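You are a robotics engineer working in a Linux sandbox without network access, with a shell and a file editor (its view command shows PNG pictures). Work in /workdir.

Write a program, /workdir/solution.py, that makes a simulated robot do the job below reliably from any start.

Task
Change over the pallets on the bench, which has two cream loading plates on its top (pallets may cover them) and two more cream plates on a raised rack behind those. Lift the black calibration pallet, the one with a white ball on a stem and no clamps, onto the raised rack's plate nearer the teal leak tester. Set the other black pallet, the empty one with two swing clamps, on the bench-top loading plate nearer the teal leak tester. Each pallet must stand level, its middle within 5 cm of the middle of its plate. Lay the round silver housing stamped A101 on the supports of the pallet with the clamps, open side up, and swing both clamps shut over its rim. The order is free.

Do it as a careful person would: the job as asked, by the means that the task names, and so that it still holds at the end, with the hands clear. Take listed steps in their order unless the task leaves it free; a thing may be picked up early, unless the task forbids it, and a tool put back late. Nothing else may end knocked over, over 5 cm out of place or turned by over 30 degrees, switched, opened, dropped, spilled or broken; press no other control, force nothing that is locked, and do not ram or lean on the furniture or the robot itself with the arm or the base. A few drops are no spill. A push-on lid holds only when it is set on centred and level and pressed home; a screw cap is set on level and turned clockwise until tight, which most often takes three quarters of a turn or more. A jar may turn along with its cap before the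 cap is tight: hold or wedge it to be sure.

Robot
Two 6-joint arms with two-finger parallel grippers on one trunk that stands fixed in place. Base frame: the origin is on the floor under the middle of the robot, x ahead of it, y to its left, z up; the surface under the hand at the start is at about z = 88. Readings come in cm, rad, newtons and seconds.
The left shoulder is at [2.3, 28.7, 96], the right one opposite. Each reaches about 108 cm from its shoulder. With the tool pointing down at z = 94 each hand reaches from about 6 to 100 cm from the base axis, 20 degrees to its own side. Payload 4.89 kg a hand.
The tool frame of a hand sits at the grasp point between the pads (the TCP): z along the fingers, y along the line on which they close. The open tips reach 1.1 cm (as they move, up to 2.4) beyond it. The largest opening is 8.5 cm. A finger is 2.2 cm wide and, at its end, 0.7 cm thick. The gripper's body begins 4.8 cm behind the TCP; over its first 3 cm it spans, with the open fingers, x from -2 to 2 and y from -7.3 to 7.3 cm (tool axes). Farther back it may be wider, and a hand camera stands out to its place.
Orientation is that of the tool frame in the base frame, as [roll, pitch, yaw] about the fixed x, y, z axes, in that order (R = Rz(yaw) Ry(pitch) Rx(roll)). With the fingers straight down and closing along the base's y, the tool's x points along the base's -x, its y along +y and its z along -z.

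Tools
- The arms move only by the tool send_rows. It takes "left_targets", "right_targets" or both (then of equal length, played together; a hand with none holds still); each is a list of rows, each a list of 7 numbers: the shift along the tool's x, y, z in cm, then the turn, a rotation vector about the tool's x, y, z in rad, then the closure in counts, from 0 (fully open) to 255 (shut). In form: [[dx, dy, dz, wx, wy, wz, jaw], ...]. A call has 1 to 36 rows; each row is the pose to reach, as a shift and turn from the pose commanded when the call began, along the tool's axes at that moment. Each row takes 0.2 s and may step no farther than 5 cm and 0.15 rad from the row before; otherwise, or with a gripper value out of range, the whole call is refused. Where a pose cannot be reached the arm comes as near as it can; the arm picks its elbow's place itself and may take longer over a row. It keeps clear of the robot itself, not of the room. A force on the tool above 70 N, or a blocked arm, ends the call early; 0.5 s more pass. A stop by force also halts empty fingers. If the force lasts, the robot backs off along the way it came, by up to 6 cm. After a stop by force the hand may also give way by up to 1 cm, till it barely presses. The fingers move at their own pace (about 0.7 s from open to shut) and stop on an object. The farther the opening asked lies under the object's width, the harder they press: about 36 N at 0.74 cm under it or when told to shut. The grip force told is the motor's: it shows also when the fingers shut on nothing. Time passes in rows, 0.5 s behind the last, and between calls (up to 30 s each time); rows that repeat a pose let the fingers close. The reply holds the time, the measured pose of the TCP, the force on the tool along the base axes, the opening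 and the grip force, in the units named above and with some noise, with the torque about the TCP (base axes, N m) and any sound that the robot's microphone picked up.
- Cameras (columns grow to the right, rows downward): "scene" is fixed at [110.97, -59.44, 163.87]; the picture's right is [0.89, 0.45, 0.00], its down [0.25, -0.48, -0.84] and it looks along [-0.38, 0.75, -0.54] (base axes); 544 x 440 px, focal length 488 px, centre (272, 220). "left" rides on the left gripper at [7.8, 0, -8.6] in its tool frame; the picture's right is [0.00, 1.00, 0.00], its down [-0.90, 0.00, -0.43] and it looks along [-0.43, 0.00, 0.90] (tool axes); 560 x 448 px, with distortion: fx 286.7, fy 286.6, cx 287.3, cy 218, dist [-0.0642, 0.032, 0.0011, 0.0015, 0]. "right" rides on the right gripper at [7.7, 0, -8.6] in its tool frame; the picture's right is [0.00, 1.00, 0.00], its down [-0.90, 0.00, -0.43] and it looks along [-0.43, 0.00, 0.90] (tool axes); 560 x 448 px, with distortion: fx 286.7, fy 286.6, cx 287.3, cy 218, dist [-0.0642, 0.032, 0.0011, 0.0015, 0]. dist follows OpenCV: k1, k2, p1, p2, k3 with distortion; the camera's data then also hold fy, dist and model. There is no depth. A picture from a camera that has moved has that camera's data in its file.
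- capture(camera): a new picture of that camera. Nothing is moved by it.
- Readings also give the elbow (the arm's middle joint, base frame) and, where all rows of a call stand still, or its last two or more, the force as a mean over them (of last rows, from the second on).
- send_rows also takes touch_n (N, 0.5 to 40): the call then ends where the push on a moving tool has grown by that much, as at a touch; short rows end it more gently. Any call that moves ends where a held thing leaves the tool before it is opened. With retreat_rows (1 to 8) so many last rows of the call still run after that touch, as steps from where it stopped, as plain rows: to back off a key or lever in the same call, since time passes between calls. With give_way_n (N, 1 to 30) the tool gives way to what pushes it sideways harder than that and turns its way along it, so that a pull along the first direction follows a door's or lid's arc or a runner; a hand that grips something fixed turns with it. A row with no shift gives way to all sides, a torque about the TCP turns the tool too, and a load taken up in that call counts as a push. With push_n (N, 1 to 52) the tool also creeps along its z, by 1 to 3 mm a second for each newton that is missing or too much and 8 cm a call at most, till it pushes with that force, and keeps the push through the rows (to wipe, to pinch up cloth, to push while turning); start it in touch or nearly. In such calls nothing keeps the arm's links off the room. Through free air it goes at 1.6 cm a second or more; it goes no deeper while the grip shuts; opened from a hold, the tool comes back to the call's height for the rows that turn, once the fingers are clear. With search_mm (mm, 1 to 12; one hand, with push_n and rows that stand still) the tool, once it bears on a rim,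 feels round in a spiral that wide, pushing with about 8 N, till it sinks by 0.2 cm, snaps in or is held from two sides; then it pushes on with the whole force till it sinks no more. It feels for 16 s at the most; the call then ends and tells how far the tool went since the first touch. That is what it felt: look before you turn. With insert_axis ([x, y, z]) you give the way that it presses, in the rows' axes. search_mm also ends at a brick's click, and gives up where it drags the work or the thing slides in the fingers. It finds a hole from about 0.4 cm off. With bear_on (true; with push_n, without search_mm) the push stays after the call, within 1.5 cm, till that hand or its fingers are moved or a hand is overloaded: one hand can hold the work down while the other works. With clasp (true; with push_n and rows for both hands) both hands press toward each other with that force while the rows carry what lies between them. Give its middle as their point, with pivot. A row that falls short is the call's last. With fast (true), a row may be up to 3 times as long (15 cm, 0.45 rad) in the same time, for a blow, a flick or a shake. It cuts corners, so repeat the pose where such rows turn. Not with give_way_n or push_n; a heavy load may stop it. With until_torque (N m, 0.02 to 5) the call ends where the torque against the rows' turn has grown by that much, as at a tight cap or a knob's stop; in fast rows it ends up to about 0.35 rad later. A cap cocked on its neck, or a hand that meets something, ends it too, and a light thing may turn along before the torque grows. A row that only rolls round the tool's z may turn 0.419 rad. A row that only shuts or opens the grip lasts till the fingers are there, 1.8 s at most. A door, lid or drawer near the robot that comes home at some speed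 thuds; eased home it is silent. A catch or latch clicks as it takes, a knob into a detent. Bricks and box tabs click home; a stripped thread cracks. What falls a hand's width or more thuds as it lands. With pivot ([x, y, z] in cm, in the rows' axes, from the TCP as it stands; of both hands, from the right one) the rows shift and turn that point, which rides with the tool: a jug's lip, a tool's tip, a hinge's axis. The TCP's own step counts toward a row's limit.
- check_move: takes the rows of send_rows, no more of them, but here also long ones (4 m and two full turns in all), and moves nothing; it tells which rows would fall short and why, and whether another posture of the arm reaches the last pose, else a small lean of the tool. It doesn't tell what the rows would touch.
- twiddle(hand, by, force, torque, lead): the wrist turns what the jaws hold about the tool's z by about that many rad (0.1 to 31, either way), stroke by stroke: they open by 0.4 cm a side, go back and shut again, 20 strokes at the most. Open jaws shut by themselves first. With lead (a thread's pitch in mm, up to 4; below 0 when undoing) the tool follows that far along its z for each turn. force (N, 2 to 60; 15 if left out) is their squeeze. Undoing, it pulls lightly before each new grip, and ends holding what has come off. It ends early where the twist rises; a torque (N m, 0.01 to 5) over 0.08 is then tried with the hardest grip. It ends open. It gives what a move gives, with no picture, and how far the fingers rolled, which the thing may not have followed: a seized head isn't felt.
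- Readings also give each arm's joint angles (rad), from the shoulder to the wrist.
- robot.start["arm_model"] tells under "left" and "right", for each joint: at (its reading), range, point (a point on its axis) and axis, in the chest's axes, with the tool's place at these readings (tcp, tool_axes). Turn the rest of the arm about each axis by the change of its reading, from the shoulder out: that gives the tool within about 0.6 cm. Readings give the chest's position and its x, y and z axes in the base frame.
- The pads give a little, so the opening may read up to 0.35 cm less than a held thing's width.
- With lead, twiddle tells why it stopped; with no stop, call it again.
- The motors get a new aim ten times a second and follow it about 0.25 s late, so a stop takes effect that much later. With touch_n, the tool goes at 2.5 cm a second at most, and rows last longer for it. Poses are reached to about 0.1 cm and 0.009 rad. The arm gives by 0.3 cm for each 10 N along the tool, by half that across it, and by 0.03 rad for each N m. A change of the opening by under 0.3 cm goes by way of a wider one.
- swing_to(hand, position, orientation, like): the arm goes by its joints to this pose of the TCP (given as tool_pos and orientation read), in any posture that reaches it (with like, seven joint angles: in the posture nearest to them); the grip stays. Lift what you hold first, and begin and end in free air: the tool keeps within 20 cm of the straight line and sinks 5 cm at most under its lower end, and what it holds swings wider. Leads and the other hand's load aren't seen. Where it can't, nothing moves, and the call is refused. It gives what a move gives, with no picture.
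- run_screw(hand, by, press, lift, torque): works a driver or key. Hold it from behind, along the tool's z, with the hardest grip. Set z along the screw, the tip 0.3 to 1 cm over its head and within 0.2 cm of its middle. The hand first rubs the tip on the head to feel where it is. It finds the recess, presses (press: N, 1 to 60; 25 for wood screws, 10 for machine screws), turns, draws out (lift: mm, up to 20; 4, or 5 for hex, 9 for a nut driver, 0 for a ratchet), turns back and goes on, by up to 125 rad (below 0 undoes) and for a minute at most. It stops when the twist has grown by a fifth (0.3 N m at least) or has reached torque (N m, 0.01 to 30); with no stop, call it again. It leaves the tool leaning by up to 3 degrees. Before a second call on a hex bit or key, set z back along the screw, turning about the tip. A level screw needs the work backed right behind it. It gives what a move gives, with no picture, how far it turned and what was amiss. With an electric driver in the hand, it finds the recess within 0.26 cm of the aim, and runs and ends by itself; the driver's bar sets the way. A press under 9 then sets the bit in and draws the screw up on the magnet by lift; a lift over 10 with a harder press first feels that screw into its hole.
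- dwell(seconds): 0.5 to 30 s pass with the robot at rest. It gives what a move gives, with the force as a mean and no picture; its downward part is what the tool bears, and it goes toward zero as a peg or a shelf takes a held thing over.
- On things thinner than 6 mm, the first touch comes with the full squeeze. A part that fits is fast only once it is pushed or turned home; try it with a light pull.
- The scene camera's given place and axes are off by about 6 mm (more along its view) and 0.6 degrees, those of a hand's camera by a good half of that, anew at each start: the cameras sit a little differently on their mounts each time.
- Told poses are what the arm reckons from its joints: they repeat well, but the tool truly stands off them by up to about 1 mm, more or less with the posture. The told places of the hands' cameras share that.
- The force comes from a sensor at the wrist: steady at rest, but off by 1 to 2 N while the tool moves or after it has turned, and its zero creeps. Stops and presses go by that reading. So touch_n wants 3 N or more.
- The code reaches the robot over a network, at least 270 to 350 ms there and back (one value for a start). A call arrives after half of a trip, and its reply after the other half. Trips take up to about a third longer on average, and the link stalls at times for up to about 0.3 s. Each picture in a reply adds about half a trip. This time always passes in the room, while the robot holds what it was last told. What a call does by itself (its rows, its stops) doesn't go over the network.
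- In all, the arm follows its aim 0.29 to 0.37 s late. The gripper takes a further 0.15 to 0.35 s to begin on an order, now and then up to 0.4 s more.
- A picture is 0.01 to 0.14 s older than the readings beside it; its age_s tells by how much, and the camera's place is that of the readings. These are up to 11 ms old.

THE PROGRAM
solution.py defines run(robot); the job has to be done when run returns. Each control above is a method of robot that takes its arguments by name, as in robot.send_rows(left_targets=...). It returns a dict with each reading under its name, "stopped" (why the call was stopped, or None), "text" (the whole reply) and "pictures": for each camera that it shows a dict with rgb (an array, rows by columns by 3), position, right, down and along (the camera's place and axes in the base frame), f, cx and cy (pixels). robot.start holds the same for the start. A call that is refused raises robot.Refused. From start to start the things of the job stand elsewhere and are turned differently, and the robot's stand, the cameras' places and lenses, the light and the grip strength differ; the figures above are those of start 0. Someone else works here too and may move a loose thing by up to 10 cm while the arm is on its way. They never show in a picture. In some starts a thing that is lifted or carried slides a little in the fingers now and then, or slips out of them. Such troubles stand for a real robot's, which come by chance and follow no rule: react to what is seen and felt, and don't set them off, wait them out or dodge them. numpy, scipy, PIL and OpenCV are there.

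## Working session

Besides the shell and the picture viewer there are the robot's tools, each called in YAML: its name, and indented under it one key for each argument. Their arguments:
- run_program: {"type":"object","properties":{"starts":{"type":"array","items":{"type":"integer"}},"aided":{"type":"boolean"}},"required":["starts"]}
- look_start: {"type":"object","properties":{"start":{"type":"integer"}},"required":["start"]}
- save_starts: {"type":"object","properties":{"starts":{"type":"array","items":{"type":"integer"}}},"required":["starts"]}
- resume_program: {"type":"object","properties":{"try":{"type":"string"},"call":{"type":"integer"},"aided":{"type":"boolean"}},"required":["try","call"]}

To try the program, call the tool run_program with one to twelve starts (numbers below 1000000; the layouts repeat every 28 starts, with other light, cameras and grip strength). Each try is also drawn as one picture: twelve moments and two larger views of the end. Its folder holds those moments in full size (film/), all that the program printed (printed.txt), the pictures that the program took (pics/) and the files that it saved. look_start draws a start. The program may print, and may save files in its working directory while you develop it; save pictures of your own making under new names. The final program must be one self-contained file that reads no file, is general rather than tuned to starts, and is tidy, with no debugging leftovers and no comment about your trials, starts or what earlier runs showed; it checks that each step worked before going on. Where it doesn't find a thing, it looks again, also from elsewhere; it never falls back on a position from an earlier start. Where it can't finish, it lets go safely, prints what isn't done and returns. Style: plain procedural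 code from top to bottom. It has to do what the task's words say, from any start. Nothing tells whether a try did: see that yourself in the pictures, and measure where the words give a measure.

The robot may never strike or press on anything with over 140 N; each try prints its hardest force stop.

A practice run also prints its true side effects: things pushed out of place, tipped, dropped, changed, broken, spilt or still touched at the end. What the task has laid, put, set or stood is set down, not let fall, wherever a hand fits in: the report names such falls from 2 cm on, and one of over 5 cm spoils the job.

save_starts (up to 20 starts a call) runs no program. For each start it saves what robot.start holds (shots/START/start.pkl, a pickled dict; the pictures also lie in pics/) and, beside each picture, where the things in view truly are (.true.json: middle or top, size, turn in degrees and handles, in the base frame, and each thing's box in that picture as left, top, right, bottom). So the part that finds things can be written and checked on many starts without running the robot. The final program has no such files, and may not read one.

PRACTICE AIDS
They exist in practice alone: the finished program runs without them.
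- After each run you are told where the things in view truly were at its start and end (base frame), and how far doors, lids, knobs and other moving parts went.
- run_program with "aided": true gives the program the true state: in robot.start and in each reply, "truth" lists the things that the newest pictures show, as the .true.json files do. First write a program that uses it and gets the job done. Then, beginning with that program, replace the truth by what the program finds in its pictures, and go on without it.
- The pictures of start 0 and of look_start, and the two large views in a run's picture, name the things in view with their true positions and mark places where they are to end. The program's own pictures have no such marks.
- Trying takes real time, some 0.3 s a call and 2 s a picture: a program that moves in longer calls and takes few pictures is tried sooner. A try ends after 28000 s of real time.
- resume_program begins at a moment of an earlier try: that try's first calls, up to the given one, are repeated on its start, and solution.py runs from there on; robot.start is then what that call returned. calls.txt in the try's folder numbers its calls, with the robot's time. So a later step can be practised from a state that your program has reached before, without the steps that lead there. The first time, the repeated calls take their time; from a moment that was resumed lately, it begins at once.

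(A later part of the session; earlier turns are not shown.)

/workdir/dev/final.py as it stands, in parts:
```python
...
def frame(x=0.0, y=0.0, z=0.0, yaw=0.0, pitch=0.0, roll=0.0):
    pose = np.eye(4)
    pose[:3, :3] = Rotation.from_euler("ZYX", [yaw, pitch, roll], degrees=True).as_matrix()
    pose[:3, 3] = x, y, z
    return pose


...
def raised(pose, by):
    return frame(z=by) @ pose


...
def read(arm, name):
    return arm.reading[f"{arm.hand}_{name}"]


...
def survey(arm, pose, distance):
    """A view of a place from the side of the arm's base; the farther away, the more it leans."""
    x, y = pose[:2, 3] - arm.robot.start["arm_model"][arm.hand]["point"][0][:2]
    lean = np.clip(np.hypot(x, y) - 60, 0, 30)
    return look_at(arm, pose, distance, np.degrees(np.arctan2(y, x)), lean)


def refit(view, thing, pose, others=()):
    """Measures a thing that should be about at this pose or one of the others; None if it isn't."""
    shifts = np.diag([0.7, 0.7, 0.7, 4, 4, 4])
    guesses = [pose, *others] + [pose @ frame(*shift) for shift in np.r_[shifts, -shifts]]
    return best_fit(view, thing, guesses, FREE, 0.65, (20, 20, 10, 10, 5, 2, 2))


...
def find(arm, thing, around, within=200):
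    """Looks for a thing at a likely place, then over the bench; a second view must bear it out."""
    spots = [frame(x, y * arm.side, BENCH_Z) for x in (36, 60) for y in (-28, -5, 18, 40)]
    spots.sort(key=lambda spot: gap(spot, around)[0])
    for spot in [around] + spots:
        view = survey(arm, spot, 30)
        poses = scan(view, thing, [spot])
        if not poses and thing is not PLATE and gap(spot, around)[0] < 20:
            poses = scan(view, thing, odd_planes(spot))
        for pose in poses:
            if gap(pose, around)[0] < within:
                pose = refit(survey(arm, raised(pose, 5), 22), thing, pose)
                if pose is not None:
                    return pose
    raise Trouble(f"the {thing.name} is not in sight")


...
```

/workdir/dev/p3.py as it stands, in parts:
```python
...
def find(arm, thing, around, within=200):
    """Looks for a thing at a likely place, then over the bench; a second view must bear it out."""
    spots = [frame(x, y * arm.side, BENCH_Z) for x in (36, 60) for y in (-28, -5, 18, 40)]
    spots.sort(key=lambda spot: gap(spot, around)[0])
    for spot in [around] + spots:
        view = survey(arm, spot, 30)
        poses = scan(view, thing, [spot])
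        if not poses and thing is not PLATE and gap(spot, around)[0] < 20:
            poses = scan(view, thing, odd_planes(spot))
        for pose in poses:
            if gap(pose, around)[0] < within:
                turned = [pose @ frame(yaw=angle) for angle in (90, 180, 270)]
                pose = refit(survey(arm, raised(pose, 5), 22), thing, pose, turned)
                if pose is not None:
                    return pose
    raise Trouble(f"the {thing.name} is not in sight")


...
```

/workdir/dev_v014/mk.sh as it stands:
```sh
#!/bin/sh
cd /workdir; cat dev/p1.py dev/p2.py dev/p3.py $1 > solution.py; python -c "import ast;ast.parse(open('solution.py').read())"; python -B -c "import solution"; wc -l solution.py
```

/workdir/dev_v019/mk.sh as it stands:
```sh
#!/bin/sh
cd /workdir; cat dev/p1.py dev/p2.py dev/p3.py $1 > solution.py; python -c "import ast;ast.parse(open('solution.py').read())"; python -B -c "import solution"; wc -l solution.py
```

View /workdir/tmp/r590.png

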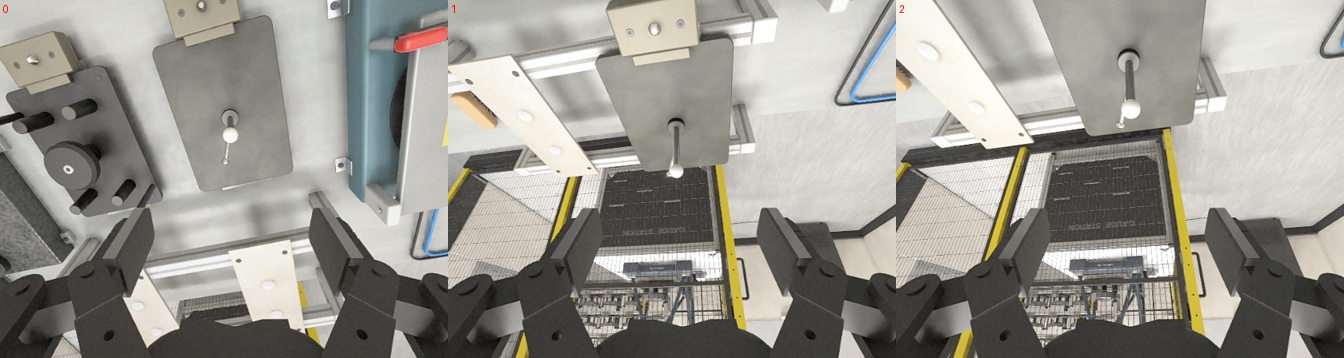

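```bash
cd /workdir; python - <<'EOF'
def sub(path, old, new):
    s=open(path).read(); assert s.count(old)==1,(path,old,s.count(old)); open(path,'w').write(s.replace(old,new))
sub('dev/p3.py','''                turned = [pose @ frame(yaw=angle) for angle in (90, 180, 270)]
                pose = refit(survey(arm, raised(pose, 5), 22), thing, pose, turned)
''','''                pose = refit(survey(arm, raised(pose, 5), 22), thing, pose)
''')
EOF
dev/mk.sh; diff dev/final.py solution.py; cp solution.py dev/final.py
```

```text
817 solution.py
367,368c367,368
<     rough = [fit(view, thing, guess, FLAT, (8,))
<              for _, guess in sorted(likely, key=lambda entry: -entry[0])[:24]]
---
>     guesses = planes[:1] + [pose for _, pose in sorted(likely, key=lambda entry: -entry[0])[:24]]
>     rough = [fit(view, thing, guess, FLAT, (8,)) for guess in guesses]
704c704
< def rests_on(pose, goal):
---
> def rests_on(pose, goal, height=0.4, angle=1.8):
706c706
<     return np.hypot(*off[:2, 3]) < 1.5 and abs(off[2, 3]) < 0.4 and tilt(off) < 1.8
---
>     return np.hypot(*off[:2, 3]) < 1.5 and abs(off[2, 3]) < height and tilt(off) < angle
808c808
<             if not rests_on(find(arm, thing, goal), goal):
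---
>             if not rests_on(find(arm, thing, goal), goal, height=0.55, angle=2.5):
```

run_program:
  starts: [153,388,726,1819,5005,8642,13013,46000,120457,365365,640009,999331]

```text
start 153: the program ran to its end; ended at 428 s after 150 calls; force stops 0; side effects: none; picture: runs/026_start153/film.png
truly, at the start (base frame, cm): calibration pallet middle [67.9, 22.5, 95.3], turned -90.0 degrees; left buffer slot top [102.8, 22.5, 101.0], turned -90.0 degrees; fixture pallet middle [67.8, -2.5, 94.7], turned -90.0 degrees; left loading station top [70.5, 22.5, 89.2], turned -90.0 degrees; cast housing middle [43.8, -35.0, 89.7], turned 47.0 degrees; seat of pallet twenty-two top [70.5, -2.5, 96.7], turned -90.0 degrees; left swing clamp of pallet twenty-two middle [79.7, 5.2, 101.6], turned to 95.0 degrees (shut 0.0, open 95.0); right swing clamp of pallet twenty-two middle [61.3, -10.2, 101.6], turned to 95.0 degrees (shut 0.0, open 95.0); lid latch middle [65.0, 43.8, 101.2], turned to 0.0 degrees (shut 0.0, open 95.0); tester reset button middle [57.2, 48.0, 94.4], slid to -0.0 (shut 0.0, open 0.3)
truly, at the end (base frame, cm): calibration pallet middle [100.2, 22.5, 107.1], turned -90.0 degrees; left buffer slot top [102.8, 22.5, 101.0], turned -90.0 degrees; fixture pallet middle [67.9, 22.5, 94.7], turned -90.0 degrees; cast housing middle [70.6, 22.5, 98.4], turned 97.0 degrees; seat of pallet twenty-two top [70.5, 22.5, 96.7], turned -90.0 degrees; left swing clamp of pallet twenty-two middle [79.1, 30.3, 101.6], turned to 0.0 degrees (shut 0.0, open 95.0); right swing clamp of pallet twenty-two middle [61.9, 14.7, 101.6], turned to -0.0 degrees (shut 0.0, open 95.0); lid latch middle [65.0, 43.8, 101.2], turned to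 0.0 degrees (shut 0.0, open 95.0); tester reset button middle [57.2, 48.0, 94.4], slid to -0.0 (shut 0.0, open 0.3); leak tester lid middle [75.9, 57.0, 98.9], turned to -0.0 degrees (shut 0.0, open 100.0); leak test button middle [57.2, 53.0, 94.4], slid to -0.0 (shut 0.0, open 0.3)
truly, parts that move: left swing clamp of pallet twenty-two turns from 0 (shut) to 95 (open) degrees: 95 at the start, -0 to 95 on the way, 0 at the end; right swing clamp of pallet twenty-two turns from 0 (shut) to 95 (open) degrees: 95 at the start, -0 to 95 on the way, -0 at the end; lid latch turns from 0 (shut) to 95 (open) degrees: 0 at the start, 0 to 0 on the way, 0 at the end; tester reset button slides from 0 (shut) to 3 (open) mm: -0 at the start, -0 to -0 on the way, -0 at the end; leak tester lid turns from 0 (shut) to 100 (open) degrees: -0 at the start, -0 to -0 on the way, -0 at the end; leak test button slides from 0 (shut) to 3 (open) mm: -0 at the start, -0 to -0 on the way, -0 at the end; probe plunger slides from 0 (shut) to 60 (open) mm: -0 at the start, -0 to -0 on the way, -0 at the end; probe carriage slides from 0 (shut) to 90 (open) mm: 0 at the start, 0 to 0 on the way, 0 at the end
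Trying again: the clamp pallet is not between the fingers.
Done: both pallets are in place and the housing is clamped.

start 388: the program ran to its end; ended at 364 s after 131 calls; force stops 0; side effects: none; picture: runs/026_start388/film.png
truly, at the start (base frame, cm): calibration pallet middle [62.8, 27.5, 95.3], turned -90.0 degrees; left buffer slot top [97.8, 27.5, 101.0], turned -90.0 degrees; fixture pallet middle [62.8, 2.5, 94.7], turned -90.0 degrees; left loading station top [65.5, 27.5, 89.2], turned -90.0 degrees; cast housing middle [31.4, -0.2, 89.7], turned -78.0 degrees; seat of pallet twenty-two top [65.5, 2.5, 96.7], turned -90.0 degrees; left swing clamp of pallet twenty-two middle [74.7, 10.2, 101.6], turned to 95.0 degrees (shut 0.0, open 95.0); right swing clamp of pallet twenty-two middle [56.3, -5.2, 101.6], turned to 95.0 degrees (shut 0.0, open 95.0); lid latch middle [60.0, 48.8, 101.2], turned to 0.0 degrees (shut 0.0, open 95.0); tester reset button middle [52.2, 53.0, 94.4], slid to -0.0 (shut 0.0, open 0.3); leak test button middle [52.2, 58.0, 94.4], slid to -0.0 (shut 0.0, open 0.3)
truly, at the end (base frame, cm): calibration pallet middle [95.1, 27.5, 107.1], turned -90.0 degrees; left buffer slot top [97.8, 27.5, 101.0], turned -90.0 degrees; fixture pallet middle [62.8, 27.5, 94.7], turned -90.0 degrees; left loading station top [65.5, 27.5, 89.2], turned -90.0 degrees; cast housing middle [65.5, 27.5, 98.4], turned -12.0 degrees; seat of pallet twenty-two top [65.5, 27.5, 96.7], turned -90.0 degrees; left swing clamp of pallet twenty-two middle [74.1, 35.2, 101.6], turned to 0.0 degrees (shut 0.0, open 95.0); right swing clamp of pallet twenty-two middle [56.8, 19.8, 101.6], turned to -0.0 degrees (shut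 0.0, open 95.0); lid latch middle [60.0, 48.8, 101.2], turned to 0.0 degrees (shut 0.0, open 95.0); tester reset button middle [52.2, 53.0, 94.4], slid to -0.0 (shut 0.0, open 0.3); leak tester lid middle [70.9, 62.0, 98.9], turned to -0.0 degrees (shut 0.0, open 100.0); leak test button middle [52.2, 58.0, 94.4], slid to -0.0 (shut 0.0, open 0.3)
truly, parts that move: left swing clamp of pallet twenty-two turns from 0 (shut) to 95 (open) degrees: 95 at the start, 0 to 95 on the way, 0 at the end; right swing clamp of pallet twenty-two turns from 0 (shut) to 95 (open) degrees: 95 at the start, -0 to 95 on the way, -0 at the end; lid latch turns from 0 (shut) to 95 (open) degrees: 0 at the start, 0 to 0 on the way, 0 at the end; tester reset button slides from 0 (shut) to 3 (open) mm: -0 at the start, -0 to -0 on the way, -0 at the end; leak test button slides from 0 (shut) to 3 (open) mm: -0 at the start, -0 to -0 on the way, -0 at the end; leak tester lid turns from 0 (shut) to 100 (open) degrees: -0 at the start, -0 to -0 on the way, -0 at the end; probe carriage slides from 0 (shut) to 90 (open) mm: 0 at the start, 0 to 0 on the way, 0 at the end; probe plunger slides from 0 (shut) to 60 (open) mm: -0 at the start, -0 to -0 on the way, -0 at the end
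Done: both pallets are in place and the housing is clamped.

start 726: the program ran to its end; ended at 407 s after 148 calls; force stops 0; side effects: none; picture: runs/026_start726/film.png
truly, at the start (base frame, cm): calibration pallet middle [62.8, 22.5, 95.3], turned -90.0 degrees; left buffer slot top [97.8, 22.5, 101.0], turned -90.0 degrees; fixture pallet middle [62.8, -2.5, 94.7], turned -90.0 degrees; left loading station top [65.5, 22.5, 89.2], turned -90.0 degrees; cast housing middle [32.0, -8.7, 89.7], turned 96.0 degrees; seat of pallet twenty-two top [65.5, -2.5, 96.7], turned -90.0 degrees; left swing clamp of pallet twenty-two middle [74.7, 5.2, 101.6], turned to 95.0 degrees (shut 0.0, open 95.0); right swing clamp of pallet twenty-two middle [56.3, -10.2, 101.6], turned to 95.0 degrees (shut 0.0, open 95.0)
truly, at the end (base frame, cm): calibration pallet middle [95.2, 22.5, 107.1], turned -90.0 degrees; left buffer slot top [97.8, 22.5, 101.0], turned -90.0 degrees; fixture pallet middle [62.8, 22.5, 94.7], turned -90.0 degrees; cast housing middle [65.5, 22.5, 98.4], turned 168.0 degrees; seat of pallet twenty-two top [65.5, 22.5, 96.7], turned -90.0 degrees; left swing clamp of pallet twenty-two middle [74.1, 30.2, 101.6], turned to 0.0 degrees (shut 0.0, open 95.0); right swing clamp of pallet twenty-two middle [56.8, 14.8, 101.6], turned to -0.0 degrees (shut 0.0, open 95.0); lid latch middle [60.0, 43.8, 101.2], turned to 0.0 degrees (shut 0.0, open 95.0); tester reset button middle [52.2, 48.0, 94.4], slid to -0.0 (shut 0.0, open 0.3); leak tester lid middle [70.9, 57.0, 98.9], turned to -0.0 degrees (shut 0.0, open 100.0); leak test button middle [52.2, 53.0, 94.4], slid to -0.0 (shut 0.0, open 0.3)
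truly, parts that move: left swing clamp of pallet twenty-two turns from 0 (shut) to 95 (open) degrees: 95 at the start, -0 to 95 on the way, 0 at the end; right swing clamp of pallet twenty-two turns from 0 (shut) to 95 (open) degrees: 95 at the start, -0 to 95 on the way, -0 at the end; lid latch turns from 0 (shut) to 95 (open) degrees: 0 at the start, 0 to 0 on the way, 0 at the end; leak tester lid turns from 0 (shut) to 100 (open) degrees: -0 at the start, -0 to -0 on the way, -0 at the end; tester reset button slides from 0 (shut) to 3 (open) mm: -0 at the start, -0 to -0 on the way, -0 at the end; leak test button slides from 0 (shut) to 3 (open) mm: -0 at the start, -0 to -0 on the way, -0 at the end; probe carriage slides from 0 (shut) to 90 (open) mm: 0 at the start, 0 to 0 on the way, 0 at the end; probe plunger slides from 0 (shut) to 60 (open) mm: -0 at the start, -0 to -0 on the way, -0 at the end
Trying again: the housing is no longer where it was.
Done: both pallets are in place and the housing is clamped.

start 1819: the program ran to its end; ended at 362 s after 127 calls; force stops 0; side effects: none; picture: runs/026_start1819/film.png
truly, at the start (base frame, cm): calibration pallet middle [62.9, 22.5, 95.3], turned -90.0 degrees; left buffer slot top [97.8, 22.5, 101.0], turned -90.0 degrees; fixture pallet middle [62.8, -2.5, 94.7], turned -90.0 degrees; left loading station top [65.5, 22.5, 89.2], turned -90.0 degrees; cast housing middle [32.5, -24.6, 89.7], turned -159.0 degrees; seat of pallet twenty-two top [65.5, -2.5, 96.7], turned -90.0 degrees; left swing clamp of pallet twenty-two middle [74.7, 5.2, 101.6], turned to 95.0 degrees (shut 0.0, open 95.0); right swing clamp of pallet twenty-two middle [56.3, -10.2, 101.6], turned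 to 95.0 degrees (shut 0.0, open 95.0)
truly, at the end (base frame, cm): calibration pallet middle [95.1, 22.5, 107.1], turned -90.0 degrees; left buffer slot top [97.8, 22.5, 101.0], turned -90.0 degrees; fixture pallet middle [62.9, 22.5, 94.7], turned -90.0 degrees; cast housing middle [65.5, 22.5, 98.4], turned -84.0 degrees; seat of pallet twenty-two top [65.5, 22.5, 96.7], turned -90.0 degrees; left swing clamp of pallet twenty-two middle [74.1, 30.2, 101.6], turned to 0.0 degrees (shut 0.0, open 95.0); right swing clamp of pallet twenty-two middle [56.9, 14.7, 101.6], turned to -0.0 degrees (shut 0.0, open 95.0); lid latch middle [60.0, 43.8, 101.2], turned to 0.0 degrees (shut 0.0, open 95.0); tester reset button middle [52.2, 48.0, 94.4], slid to -0.0 (shut 0.0, open 0.3); leak tester lid middle [70.9, 57.0, 98.9], turned to -0.0 degrees (shut 0.0, open 100.0); leak test button middle [52.2, 53.0, 94.4], slid to -0.0 (shut 0.0, open 0.3)
truly, parts that move: left swing clamp of pallet twenty-two turns from 0 (shut) to 95 (open) degrees: 95 at the start, -0 to 95 on the way, 0 at the end; right swing clamp of pallet twenty-two turns from 0 (shut) to 95 (open) degrees: 95 at the start, -0 to 95 on the way, -0 at the end; lid latch turns from 0 (shut) to 95 (open) degrees: 0 at the start, 0 to 0 on the way, 0 at the end; leak tester lid turns from 0 (shut) to 100 (open) degrees: -0 at the start, -0 to -0 on the way, -0 at the end; tester reset button slides from 0 (shut) to 3 (open) mm: -0 at the start, -0 to -0 on the way, -0 at the end; leak test button slides from 0 (shut) to 3 (open) mm: -0 at the start, -0 to -0 on the way, -0 at the end; probe plunger slides from 0 (shut) to 60 (open) mm: -0 at the start, -0 to -0 on the way, -0 at the end; probe carriage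 slides from 0 (shut) to 90 (open) mm: 0 at the start, 0 to 0 on the way, 0 at the end
Done: both pallets are in place and the housing is clamped.

start 5005: the program ran to its end; ended at 403 s after 155 calls; force stops 0; side effects: none; picture: runs/026_start5005/film.png
truly, at the start (base frame, cm): calibration pallet middle [62.9, 22.5, 95.3], turned -90.0 degrees; left buffer slot top [97.8, 22.5, 101.0], turned -90.0 degrees; fixture pallet middle [62.8, -2.5, 94.7], turned -90.0 degrees; left loading station top [65.5, 22.5, 89.2], turned -90.0 degrees; cast housing middle [32.9, -3.9, 89.7], turned -176.0 degrees; seat of pallet twenty-two top [65.5, -2.5, 96.7], turned -90.0 degrees; left swing clamp of pallet twenty-two middle [74.7, 5.2, 101.6], turned to 95.0 degrees (shut 0.0, open 95.0); right swing clamp of pallet twenty-two middle [56.3, -10.2, 101.6], turned to 95.0 degrees (shut 0.0, open 95.0)
truly, at the end (base frame, cm): calibration pallet middle [95.1, 22.5, 107.1], turned -90.0 degrees; left buffer slot top [97.8, 22.5, 101.0], turned -90.0 degrees; fixture pallet middle [62.8, 22.5, 94.7], turned -90.0 degrees; cast housing middle [65.5, 22.5, 98.4], turned -120.0 degrees; seat of pallet twenty-two top [65.5, 22.5, 96.7], turned -90.0 degrees; left swing clamp of pallet twenty-two middle [74.1, 30.2, 101.6], turned to 0.0 degrees (shut 0.0, open 95.0); right swing clamp of pallet twenty-two middle [56.9, 14.7, 101.6], turned to -0.0 degrees (shut 0.0, open 95.0); lid latch middle [60.0, 43.8, 101.2], turned to 0.0 degrees (shut 0.0, open 95.0); tester reset button middle [52.2, 48.0, 94.4], slid to -0.0 (shut 0.0, open 0.3); leak tester lid middle [70.9, 57.0, 98.9], turned to -0.0 degrees (shut 0.0, open 100.0); leak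 test button middle [52.2, 53.0, 94.4], slid to -0.0 (shut 0.0, open 0.3)
truly, parts that move: left swing clamp of pallet twenty-two turns from 0 (shut) to 95 (open) degrees: 95 at the start, -0 to 95 on the way, 0 at the end; right swing clamp of pallet twenty-two turns from 0 (shut) to 95 (open) degrees: 95 at the start, -0 to 95 on the way, -0 at the end; lid latch turns from 0 (shut) to 95 (open) degrees: 0 at the start, 0 to 0 on the way, 0 at the end; leak tester lid turns from 0 (shut) to 100 (open) degrees: -0 at the start, -0 to -0 on the way, -0 at the end; tester reset button slides from 0 (shut) to 3 (open) mm: -0 at the start, -0 to -0 on the way, -0 at the end; leak test button slides from 0 (shut) to 3 (open) mm: -0 at the start, -0 to -0 on the way, -0 at the end; probe carriage slides from 0 (shut) to 90 (open) mm: 0 at the start, 0 to 0 on the way, 0 at the end; probe plunger slides from 0 (shut) to 60 (open) mm: -0 at the start, -0 to -0 on the way, -0 at the end
Trying again: the clamp pallet is not seen in the hand as it was gripped.
Done: both pallets are in place and the housing is clamped.

start 8642: the program ran to its end; ended at 358 s after 128 calls; force stops 0; side effects: none; picture: runs/026_start8642/film.png
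truly, at the start (base frame, cm): calibration pallet middle [62.9, 22.5, 95.3], turned -90.0 degrees; left buffer slot top [97.8, 22.5, 101.0], turned -90.0 degrees; fixture pallet middle [62.8, -2.5, 94.7], turned -90.0 degrees; left loading station top [65.5, 22.5, 89.2], turned -90.0 degrees; cast housing middle [32.5, 1.1, 89.7], turned 97.0 degrees; seat of pallet twenty-two top [65.5, -2.5, 96.7], turned -90.0 degrees; left swing clamp of pallet twenty-two middle [74.7, 5.2, 101.6], turned to 95.0 degrees (shut 0.0, open 95.0); right swing clamp of pallet twenty-two middle [56.3, -10.2, 101.6], turned to 95.0 degrees (shut 0.0, open 95.0)
truly, at the end (base frame, cm): calibration pallet middle [95.2, 22.5, 107.1], turned -90.0 degrees; left buffer slot top [97.8, 22.5, 101.0], turned -90.0 degrees; fixture pallet middle [62.9, 22.5, 94.7], turned -90.0 degrees; cast housing middle [65.5, 22.4, 98.4], turned 168.0 degrees; seat of pallet twenty-two top [65.5, 22.5, 96.7], turned -90.0 degrees; left swing clamp of pallet twenty-two middle [74.2, 30.2, 101.6], turned to 0.0 degrees (shut 0.0, open 95.0); right swing clamp of pallet twenty-two middle [56.9, 14.8, 101.6], turned to -0.0 degrees (shut 0.0, open 95.0); lid latch middle [60.0, 43.8, 101.2], turned to 0.0 degrees (shut 0.0, open 95.0); tester reset button middle [52.2, 48.0, 94.4], slid to -0.0 (shut 0.0, open 0.3); leak tester lid middle [70.9, 57.0, 98.9], turned to -0.0 degrees (shut 0.0, open 100.0); leak test button middle [52.2, 53.0, 94.4], slid to -0.0 (shut 0.0, open 0.3)
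truly, parts that move: left swing clamp of pallet twenty-two turns from 0 (shut) to 95 (open) degrees: 95 at the start, -0 to 95 on the way, 0 at the end; right swing clamp of pallet twenty-two turns from 0 (shut) to 95 (open) degrees: 95 at the start, -0 to 95 on the way, -0 at the end; lid latch turns from 0 (shut) to 95 (open) degrees: 0 at the start, 0 to 0 on the way, 0 at the end; leak tester lid turns from 0 (shut) to 100 (open) degrees: -0 at the start, -0 to -0 on the way, -0 at the end; tester reset button slides from 0 (shut) to 3 (open) mm: -0 at the start, -0 to -0 on the way, -0 at the end; leak test button slides from 0 (shut) to 3 (open) mm: -0 at the start, -0 to -0 on the way, -0 at the end; probe carriage slides from 0 (shut) to 90 (open) mm: 0 at the start, 0 to 0 on the way, 0 at the end
Done: both pallets are in place and the housing is clamped.

start 13013: the program ran to its end; ended at 356 s after 131 calls; force stops 0; side effects: none; picture: runs/026_start13013/film.png
truly, at the start (base frame, cm): calibration pallet middle [62.9, 22.5, 95.3], turned -90.0 degrees; left buffer slot top [97.8, 22.5, 101.0], turned -90.0 degrees; fixture pallet middle [62.8, -2.5, 94.7], turned -90.0 degrees; left loading station top [65.5, 22.5, 89.2], turned -90.0 degrees; cast housing middle [32.9, -3.9, 89.7], turned -176.0 degrees; seat of pallet twenty-two top [65.5, -2.5, 96.7], turned -90.0 degrees; left swing clamp of pallet twenty-two middle [74.7, 5.2, 101.6], turned to 95.0 degrees (shut 0.0, open 95.0); right swing clamp of pallet twenty-two middle [56.3, -10.2, 101.6], turned to 95.0 degrees (shut 0.0, open 95.0); lid latch middle [60.0, 43.8, 101.2], turned to 0.0 degrees (shut 0.0, open 95.0); tester reset button middle [52.2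, 48.0, 94.4], slid to -0.0 (shut 0.0, open 0.3)
truly, at the end (base frame, cm): calibration pallet middle [95.2, 22.5, 107.1], turned -90.0 degrees; left buffer slot top [97.8, 22.5, 101.0], turned -90.0 degrees; fixture pallet middle [62.9, 22.5, 94.7], turned -90.0 degrees; cast housing middle [65.5, 22.5, 98.4], turned -120.0 degrees; seat of pallet twenty-two top [65.5, 22.5, 96.7], turned -90.0 degrees; left swing clamp of pallet twenty-two middle [74.1, 30.2, 101.6], turned to 0.0 degrees (shut 0.0, open 95.0); right swing clamp of pallet twenty-two middle [56.9, 14.8, 101.6], turned to -0.0 degrees (shut 0.0, open 95.0); lid latch middle [60.0, 43.8, 101.2], turned to 0.0 degrees (shut 0.0, open 95.0); tester reset button middle [52.2, 48.0, 94.4], slid to -0.0 (shut 0.0, open 0.3); leak tester lid middle [70.9, 57.0, 98.9], turned to -0.0 degrees (shut 0.0, open 100.0)
truly, parts that move: left swing clamp of pallet twenty-two turns from 0 (shut) to 95 (open) degrees: 95 at the start, -0 to 95 on the way, 0 at the end; right swing clamp of pallet twenty-two turns from 0 (shut) to 95 (open) degrees: 95 at the start, -0 to 95 on the way, -0 at the end; lid latch turns from 0 (shut) to 95 (open) degrees: 0 at the start, 0 to 0 on the way, 0 at the end; tester reset button slides from 0 (shut) to 3 (open) mm: -0 at the start, -0 to -0 on the way, -0 at the end; leak tester lid turns from 0 (shut) to 100 (open) degrees: -0 at the start, -0 to -0 on the way, -0 at the end; probe plunger slides from 0 (shut) to 60 (open) mm: -0 at the start, -0 to -0 on the way, -0 at the end; probe carriage slides from 0 (shut) to 90 (open) mm: 0 at the start, 0 to 0 on the way, 0 at the end
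Done: both pallets are in place and the housing is clamped.

start 46000: the program ran to its end; ended at 372 s after 131 calls; force stops 0; side effects: none; picture: runs/026_start46000/film.png
truly, at the start (base frame, cm): calibration pallet middle [62.9, 27.5, 95.3], turned -90.0 degrees; left buffer slot top [97.8, 27.5, 101.0], turned -90.0 degrees; fixture pallet middle [62.9, 2.5, 94.7], turned -90.0 degrees; left loading station top [65.5, 27.5, 89.2], turned -90.0 degrees; cast housing middle [31.4, -0.2, 89.7], turned -78.0 degrees; seat of pallet twenty-two top [65.5, 2.5, 96.7], turned -90.0 degrees; left swing clamp of pallet twenty-two middle [74.7, 10.2, 101.6], turned to 95.0 degrees (shut 0.0, open 95.0); right swing clamp of pallet twenty-two middle [56.3, -5.2, 101.6], turned to 95.0 degrees (shut 0.0, open 95.0); lid latch middle [60.0, 48.8, 101.2], turned to 0.0 degrees (shut 0.0, open 95.0)
truly, at the end (base frame, cm): calibration pallet middle [95.1, 27.5, 107.1], turned -90.0 degrees; left buffer slot top [97.8, 27.5, 101.0], turned -90.0 degrees; fixture pallet middle [62.8, 27.5, 94.7], turned -90.0 degrees; cast housing middle [65.5, 27.5, 98.4], turned -12.0 degrees; seat of pallet twenty-two top [65.5, 27.5, 96.7], turned -90.0 degrees; left swing clamp of pallet twenty-two middle [74.1, 35.2, 101.6], turned to 0.0 degrees (shut 0.0, open 95.0); right swing clamp of pallet twenty-two middle [56.9, 19.8, 101.6], turned to -0.0 degrees (shut 0.0, open 95.0); lid latch middle [60.0, 48.8, 101.2], turned to 0.0 degrees (shut 0.0, open 95.0); leak tester lid middle [70.9, 62.0, 98.9], turned to -0.0 degrees (shut 0.0, open 100.0)
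truly, parts that move: left swing clamp of pallet twenty-two turns from 0 (shut) to 95 (open) degrees: 95 at the start, -0 to 95 on the way, 0 at the end; right swing clamp of pallet twenty-two turns from 0 (shut) to 95 (open) degrees: 95 at the start, -0 to 95 on the way, -0 at the end; lid latch turns from 0 (shut) to 95 (open) degrees: 0 at the start, 0 to 0 on the way, 0 at the end; leak tester lid turns from 0 (shut) to 100 (open) degrees: -0 at the start, -0 to -0 on the way, -0 at the end; probe carriage slides from 0 (shut) to 90 (open) mm: 0 at the start, 0 to 0 on the way, 0 at the end; probe plunger slides from 0 (shut) to 60 (open) mm: -0 at the start, -0 to -0 on the way, -0 at the end; tester reset button slides from 0 (shut) to 3 (open) mm: -0 at the start, -0 to -0 on the way, -0 at the end
Done: both pallets are in place and the housing is clamped.

start 120457: the program ran to its end; ended at 436 s after 170 calls; force stops 0; side effects: none; picture: runs/026_start120457/film.png
truly, at the start (base frame, cm): calibration pallet middle [62.9, 22.5, 95.3], turned -90.0 degrees; left buffer slot top [97.8, 22.5, 101.0], turned -90.0 degrees; fixture pallet middle [62.8, -2.5, 94.7], turned -90.0 degrees; left loading station top [65.5, 22.5, 89.2], turned -90.0 degrees; cast housing middle [38.7, -29.8, 89.7], turned -157.0 degrees; seat of pallet twenty-two top [65.5, -2.5, 96.7], turned -90.0 degrees; left swing clamp of pallet twenty-two middle [74.7, 5.2, 101.6], turned to 95.0 degrees (shut 0.0, open 95.0); right swing clamp of pallet twenty-two middle [56.3, -10.2, 101.6], turned to 95.0 degrees (shut 0.0, open 95.0); lid latch middle [60.0, 43.8, 101.2], turned to 0.0 degrees (shut 0.0, open 95.0); probe plunger middle [73.0,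 -35.0, 104.2], slid to -0.0 (shut 0.0, open 6.0); probe carriage middle [79.1, -34.8, 114.7], slid to 0.0 (shut 0.0, open 9.0); tester reset button middle [52.2, 48.0, 94.4], slid to -0.0 (shut 0.0, open 0.3)
truly, at the end (base frame, cm): calibration pallet middle [95.1, 22.5, 107.1], turned -90.0 degrees; left buffer slot top [97.8, 22.5, 101.0], turned -90.0 degrees; fixture pallet middle [62.9, 22.5, 94.7], turned -90.0 degrees; cast housing middle [65.5, 22.4, 98.4], turned -83.0 degrees; seat of pallet twenty-two top [65.5, 22.5, 96.7], turned -90.0 degrees; left swing clamp of pallet twenty-two middle [74.1, 30.2, 101.6], turned to -0.0 degrees (shut 0.0, open 95.0); right swing clamp of pallet twenty-two middle [56.9, 14.7, 101.6], turned to -0.0 degrees (shut 0.0, open 95.0); lid latch middle [60.0, 43.8, 101.2], turned to 0.0 degrees (shut 0.0, open 95.0); tester reset button middle [52.2, 48.0, 94.4], slid to -0.0 (shut 0.0, open 0.3); leak tester lid middle [70.9, 57.0, 98.9], turned to -0.0 degrees (shut 0.0, open 100.0)
truly, parts that move: left swing clamp of pallet twenty-two turns from 0 (shut) to 95 (open) degrees: 95 at the start, -0 to 95 on the way, -0 at the end; right swing clamp of pallet twenty-two turns from 0 (shut) to 95 (open) degrees: 95 at the start, -0 to 95 on the way, -0 at the end; lid latch turns from 0 (shut) to 95 (open) degrees: 0 at the start, 0 to 0 on the way, 0 at the end; probe plunger slides from 0 (shut) to 60 (open) mm: -0 at the start, -0 to -0 on the way, -0 at the end; probe carriage slides from 0 (shut) to 90 (open) mm: 0 at the start, 0 to 0 on the way, 0 at the end; tester reset button slides from 0 (shut) to 3 (open) mm: -0 at the start, -0 to -0 on the way, -0 at the end; leak tester lid turns from 0 (shut)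 to 100 (open) degrees: -0 at the start, -0 to -0 on the way, -0 at the end
Trying again: the calibration pallet does not follow the hand.
Done: both pallets are in place and the housing is clamped.

start 365365: the program ran to its end; ended at 353 s after 127 calls; force stops 0; side effects: none; picture: runs/026_start365365/film.png
truly, at the start (base frame, cm): calibration pallet middle [62.9, 22.5, 95.3], turned -90.0 degrees; left buffer slot top [97.8, 22.5, 101.0], turned -90.0 degrees; fixture pallet middle [62.8, -2.5, 94.7], turned -90.0 degrees; left loading station top [65.5, 22.5, 89.2], turned -90.0 degrees; cast housing middle [32.9, -3.9, 89.7], turned -176.0 degrees; seat of pallet twenty-two top [65.5, -2.5, 96.7], turned -90.0 degrees; left swing clamp of pallet twenty-two middle [74.7, 5.2, 101.6], turned to 95.0 degrees (shut 0.0, open 95.0); right swing clamp of pallet twenty-two middle [56.3, -10.2, 101.6], turned to 95.0 degrees (shut 0.0, open 95.0); lid latch middle [60.0, 43.8, 101.2], turned to 0.0 degrees (shut 0.0, open 95.0); tester reset button middle [52.2, 48.0, 94.4], slid to -0.0 (shut 0.0, open 0.3); leak test button middle [52.2, 53.0, 94.4], slid to -0.0 (shut 0.0, open 0.3)
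truly, at the end (base frame, cm): calibration pallet middle [95.2, 22.5, 107.1], turned -90.0 degrees; left buffer slot top [97.8, 22.5, 101.0], turned -90.0 degrees; fixture pallet middle [62.8, 22.5, 94.7], turned -90.0 degrees; cast housing middle [65.5, 22.4, 98.4], turned -120.0 degrees; seat of pallet twenty-two top [65.5, 22.5, 96.7], turned -90.0 degrees; left swing clamp of pallet twenty-two middle [74.1, 30.2, 101.6], turned to 0.0 degrees (shut 0.0, open 95.0); right swing clamp of pallet twenty-two middle [56.8, 14.8, 101.6], turned to -0.0 degrees (shut 0.0, open 95.0); lid latch middle [60.0, 43.8, 101.2], turned to 0.0 degrees (shut 0.0, open 95.0); tester reset button middle [52.2, 48.0, 94.4], slid to -0.0 (shut 0.0, open 0.3); leak tester lid middle [70.9, 57.0, 98.9], turned to -0.0 degrees (shut 0.0, open 100.0); leak test button middle [52.2, 53.0, 94.4], slid to -0.0 (shut 0.0, open 0.3)
truly, parts that move: left swing clamp of pallet twenty-two turns from 0 (shut) to 95 (open) degrees: 95 at the start, -0 to 95 on the way, 0 at the end; right swing clamp of pallet twenty-two turns from 0 (shut) to 95 (open) degrees: 95 at the start, -0 to 95 on the way, -0 at the end; lid latch turns from 0 (shut) to 95 (open) degrees: 0 at the start, 0 to 0 on the way, 0 at the end; tester reset button slides from 0 (shut) to 3 (open) mm: -0 at the start, -0 to -0 on the way, -0 at the end; leak test button slides from 0 (shut) to 3 (open) mm: -0 at the start, -0 to -0 on the way, -0 at the end; leak tester lid turns from 0 (shut) to 100 (open) degrees: -0 at the start, -0 to -0 on the way, -0 at the end; probe carriage slides from 0 (shut) to 90 (open) mm: 0 at the start, 0 to 0 on the way, 0 at the end; probe plunger slides from 0 (shut) to 60 (open) mm: -0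 at the start, -0 to -0 on the way, -0 at the end
Done: both pallets are in place and the housing is clamped.

start 640009: the program ran to its end; ended at 376 s after 135 calls; force stops 0; side effects: none; picture: runs/026_start640009/film.png
truly, at the start (base frame, cm): calibration pallet middle [67.9, 22.5, 95.3], turned -90.0 degrees; left buffer slot top [102.8, 22.5, 101.0], turned -90.0 degrees; fixture pallet middle [67.8, -2.5, 94.7], turned -90.0 degrees; left loading station top [70.5, 22.5, 89.2], turned -90.0 degrees; cast housing middle [43.8, -35.0, 89.7], turned 47.0 degrees; seat of pallet twenty-two top [70.5, -2.5, 96.7], turned -90.0 degrees; left swing clamp of pallet twenty-two middle [79.7, 5.2, 101.6], turned to 95.0 degrees (shut 0.0, open 95.0); right swing clamp of pallet twenty-two middle [61.3, -10.2, 101.6], turned to 95.0 degrees (shut 0.0, open 95.0); lid latch middle [65.0, 43.8, 101.2], turned to 0.0 degrees (shut 0.0, open 95.0); tester reset button middle [57.2, 48.0, 94.4], slid to -0.0 (shut 0.0, open 0.3); leak test button middle [57.2, 53.0, 94.4], slid to -0.0 (shut 0.0, open 0.3); probe plunger middle [78.0, -35.0, 104.2], slid to -0.0 (shut 0.0, open 6.0); probe carriage middle [84.1, -34.8, 114.7], slid to 0.0 (shut 0.0, open 9.0)
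truly, at the end (base frame, cm): calibration pallet middle [100.1, 22.5, 107.1], turned -90.0 degrees; left buffer slot top [102.8, 22.5, 101.0], turned -90.0 degrees; fixture pallet middle [67.9, 22.5, 94.7], turned -90.0 degrees; cast housing middle [70.6, 22.5, 98.4], turned 96.0 degrees; seat of pallet twenty-two top [70.5, 22.5, 96.7], turned -90.0 degrees; left swing clamp of pallet twenty-two middle [79.2, 30.2, 101.6], turned to 0.0 degrees (shut 0.0, open 95.0); right swing clamp of pallet twenty-two middle [61.9, 14.8, 101.6], turned to -0.0 degrees (shut 0.0, open 95.0); lid latch middle [65.0, 43.8, 101.2], turned to 0.0 degrees (shut 0.0, open 95.0); tester reset button middle [57.2, 48.0, 94.4], slid to -0.0 (shut 0.0, open 0.3); leak tester lid middle [75.9, 57.0, 98.9], turned to -0.0 degrees (shut 0.0, open 100.0); leak test button middle [57.2, 53.0, 94.4], slid to -0.0 (shut 0.0, open 0.3)
truly, parts that move: left swing clamp of pallet twenty-two turns from 0 (shut) to 95 (open) degrees: 95 at the start, -0 to 95 on the way, 0 at the end; right swing clamp of pallet twenty-two turns from 0 (shut) to 95 (open) degrees: 95 at the start, -0 to 95 on the way, -0 at the end; lid latch turns from 0 (shut) to 95 (open) degrees: 0 at the start, 0 to 0 on the way, 0 at the end; tester reset button slides from 0 (shut) to 3 (open) mm: -0 at the start, -0 to -0 on the way, -0 at the end; leak test button slides from 0 (shut) to 3 (open) mm: -0 at the start, -0 to -0 on the way, -0 at the end; probe plunger slides from 0 (shut) to 60 (open) mm: -0 at the start, -0 to -0 on the way, -0 at the end; probe carriage slides from 0 (shut) to 90 (open) mm: 0 at the start, 0 to 0 on the way, 0 at the end; leak tester lid turns from 0 (shut) to 100 (open) degrees: -0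 at the start, -0 to -0 on the way, -0 at the end
Done: both pallets are in place and the housing is clamped.

start 999331: the program ran to its end; ended at 370 s after 127 calls; force stops 0; side effects: none; picture: runs/026_start999331/film.png
truly, at the start (base frame, cm): calibration pallet middle [62.9, 27.5, 95.3], turned -90.0 degrees; left buffer slot top [97.8, 27.5, 101.0], turned -90.0 degrees; fixture pallet middle [62.9, 2.5, 94.7], turned -90.0 degrees; left loading station top [65.5, 27.5, 89.2], turned -90.0 degrees; cast housing middle [29.7, -8.7, 89.7], turned 93.0 degrees; seat of pallet twenty-two top [65.5, 2.5, 96.7], turned -90.0 degrees; left swing clamp of pallet twenty-two middle [74.7, 10.2, 101.6], turned to 95.0 degrees (shut 0.0, open 95.0); right swing clamp of pallet twenty-two middle [56.3, -5.2, 101.6], turned to 95.0 degrees (shut 0.0, open 95.0); lid latch middle [60.0, 48.8, 101.2], turned to 0.0 degrees (shut 0.0, open 95.0)
truly, at the end (base frame, cm): calibration pallet middle [95.2, 27.5, 107.1], turned -90.0 degrees; left buffer slot top [97.8, 27.5, 101.0], turned -90.0 degrees; fixture pallet middle [62.8, 27.5, 94.7], turned -90.0 degrees; cast housing middle [65.5, 27.4, 98.4], turned 168.0 degrees; seat of pallet twenty-two top [65.5, 27.5, 96.7], turned -90.0 degrees; left swing clamp of pallet twenty-two middle [74.1, 35.2, 101.6], turned to 0.0 degrees (shut 0.0, open 95.0); right swing clamp of pallet twenty-two middle [56.9, 19.7, 101.6], turned to -0.0 degrees (shut 0.0, open 95.0); lid latch middle [60.0, 48.8, 101.2], turned to 0.0 degrees (shut 0.0, open 95.0); tester reset button middle [52.2, 53.0, 94.4], slid to -0.0 (shut 0.0, open 0.3); leak tester lid middle [70.9, 62.0, 98.9], turned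 to -0.0 degrees (shut 0.0, open 100.0); leak test button middle [52.2, 58.0, 94.4], slid to -0.0 (shut 0.0, open 0.3)
truly, parts that move: left swing clamp of pallet twenty-two turns from 0 (shut) to 95 (open) degrees: 95 at the start, -0 to 95 on the way, 0 at the end; right swing clamp of pallet twenty-two turns from 0 (shut) to 95 (open) degrees: 95 at the start, -0 to 95 on the way, -0 at the end; lid latch turns from 0 (shut) to 95 (open) degrees: 0 at the start, 0 to 0 on the way, 0 at the end; leak tester lid turns from 0 (shut) to 100 (open) degrees: -0 at the start, -0 to -0 on the way, -0 at the end; tester reset button slides from 0 (shut) to 3 (open) mm: -0 at the start, -0 to -0 on the way, -0 at the end; leak test button slides from 0 (shut) to 3 (open) mm: -0 at the start, -0 to -0 on the way, -0 at the end; probe carriage slides from 0 (shut) to 90 (open) mm: 0 at the start, 0 to 0 on the way, 0 at the end; probe plunger slides from 0 (shut) to 60 (open) mm: -0 at the start, -0 to -0 on the way, -0 at the end
Done: both pallets are in place and the housing is clamped.
```

```bash
cd /workdir; cmp solution.py dev/final.py && echo same; wc -l solution.py; ls runs | grep 026; for s in 153 5005 120457 726; do echo "== $s"; cat runs/026_start$s/printed.txt; ls runs/026_start$s; done
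```

```text
same
817 solution.py
026_start120457
026_start13013
026_start153
026_start1819
026_start365365
026_start388
026_start46000
026_start5005
026_start640009
026_start726
026_start8642
026_start999331
== 153
Trying again: the clamp pallet is not between the fingers.
Done: both pallets are in place and the housing is clamped.
calls.txt
film
film.png
pics
printed.txt
solution.py
== 5005
Trying again: the clamp pallet is not seen in the hand as it was gripped.
Done: both pallets are in place and the housing is clamped.
calls.txt
film
film.png
pics
printed.txt
solution.py
== 120457
Trying again: the calibration pallet does not follow the hand.
Done: both pallets are in place and the housing is clamped.
calls.txt
film
film.png
pics
printed.txt
solution.py
== 726
Trying again: the housing is no longer where it was.
Done: both pallets are in place and the housing is clamped.
calls.txt
film
film.png
pics
printed.txt
solution.py
```

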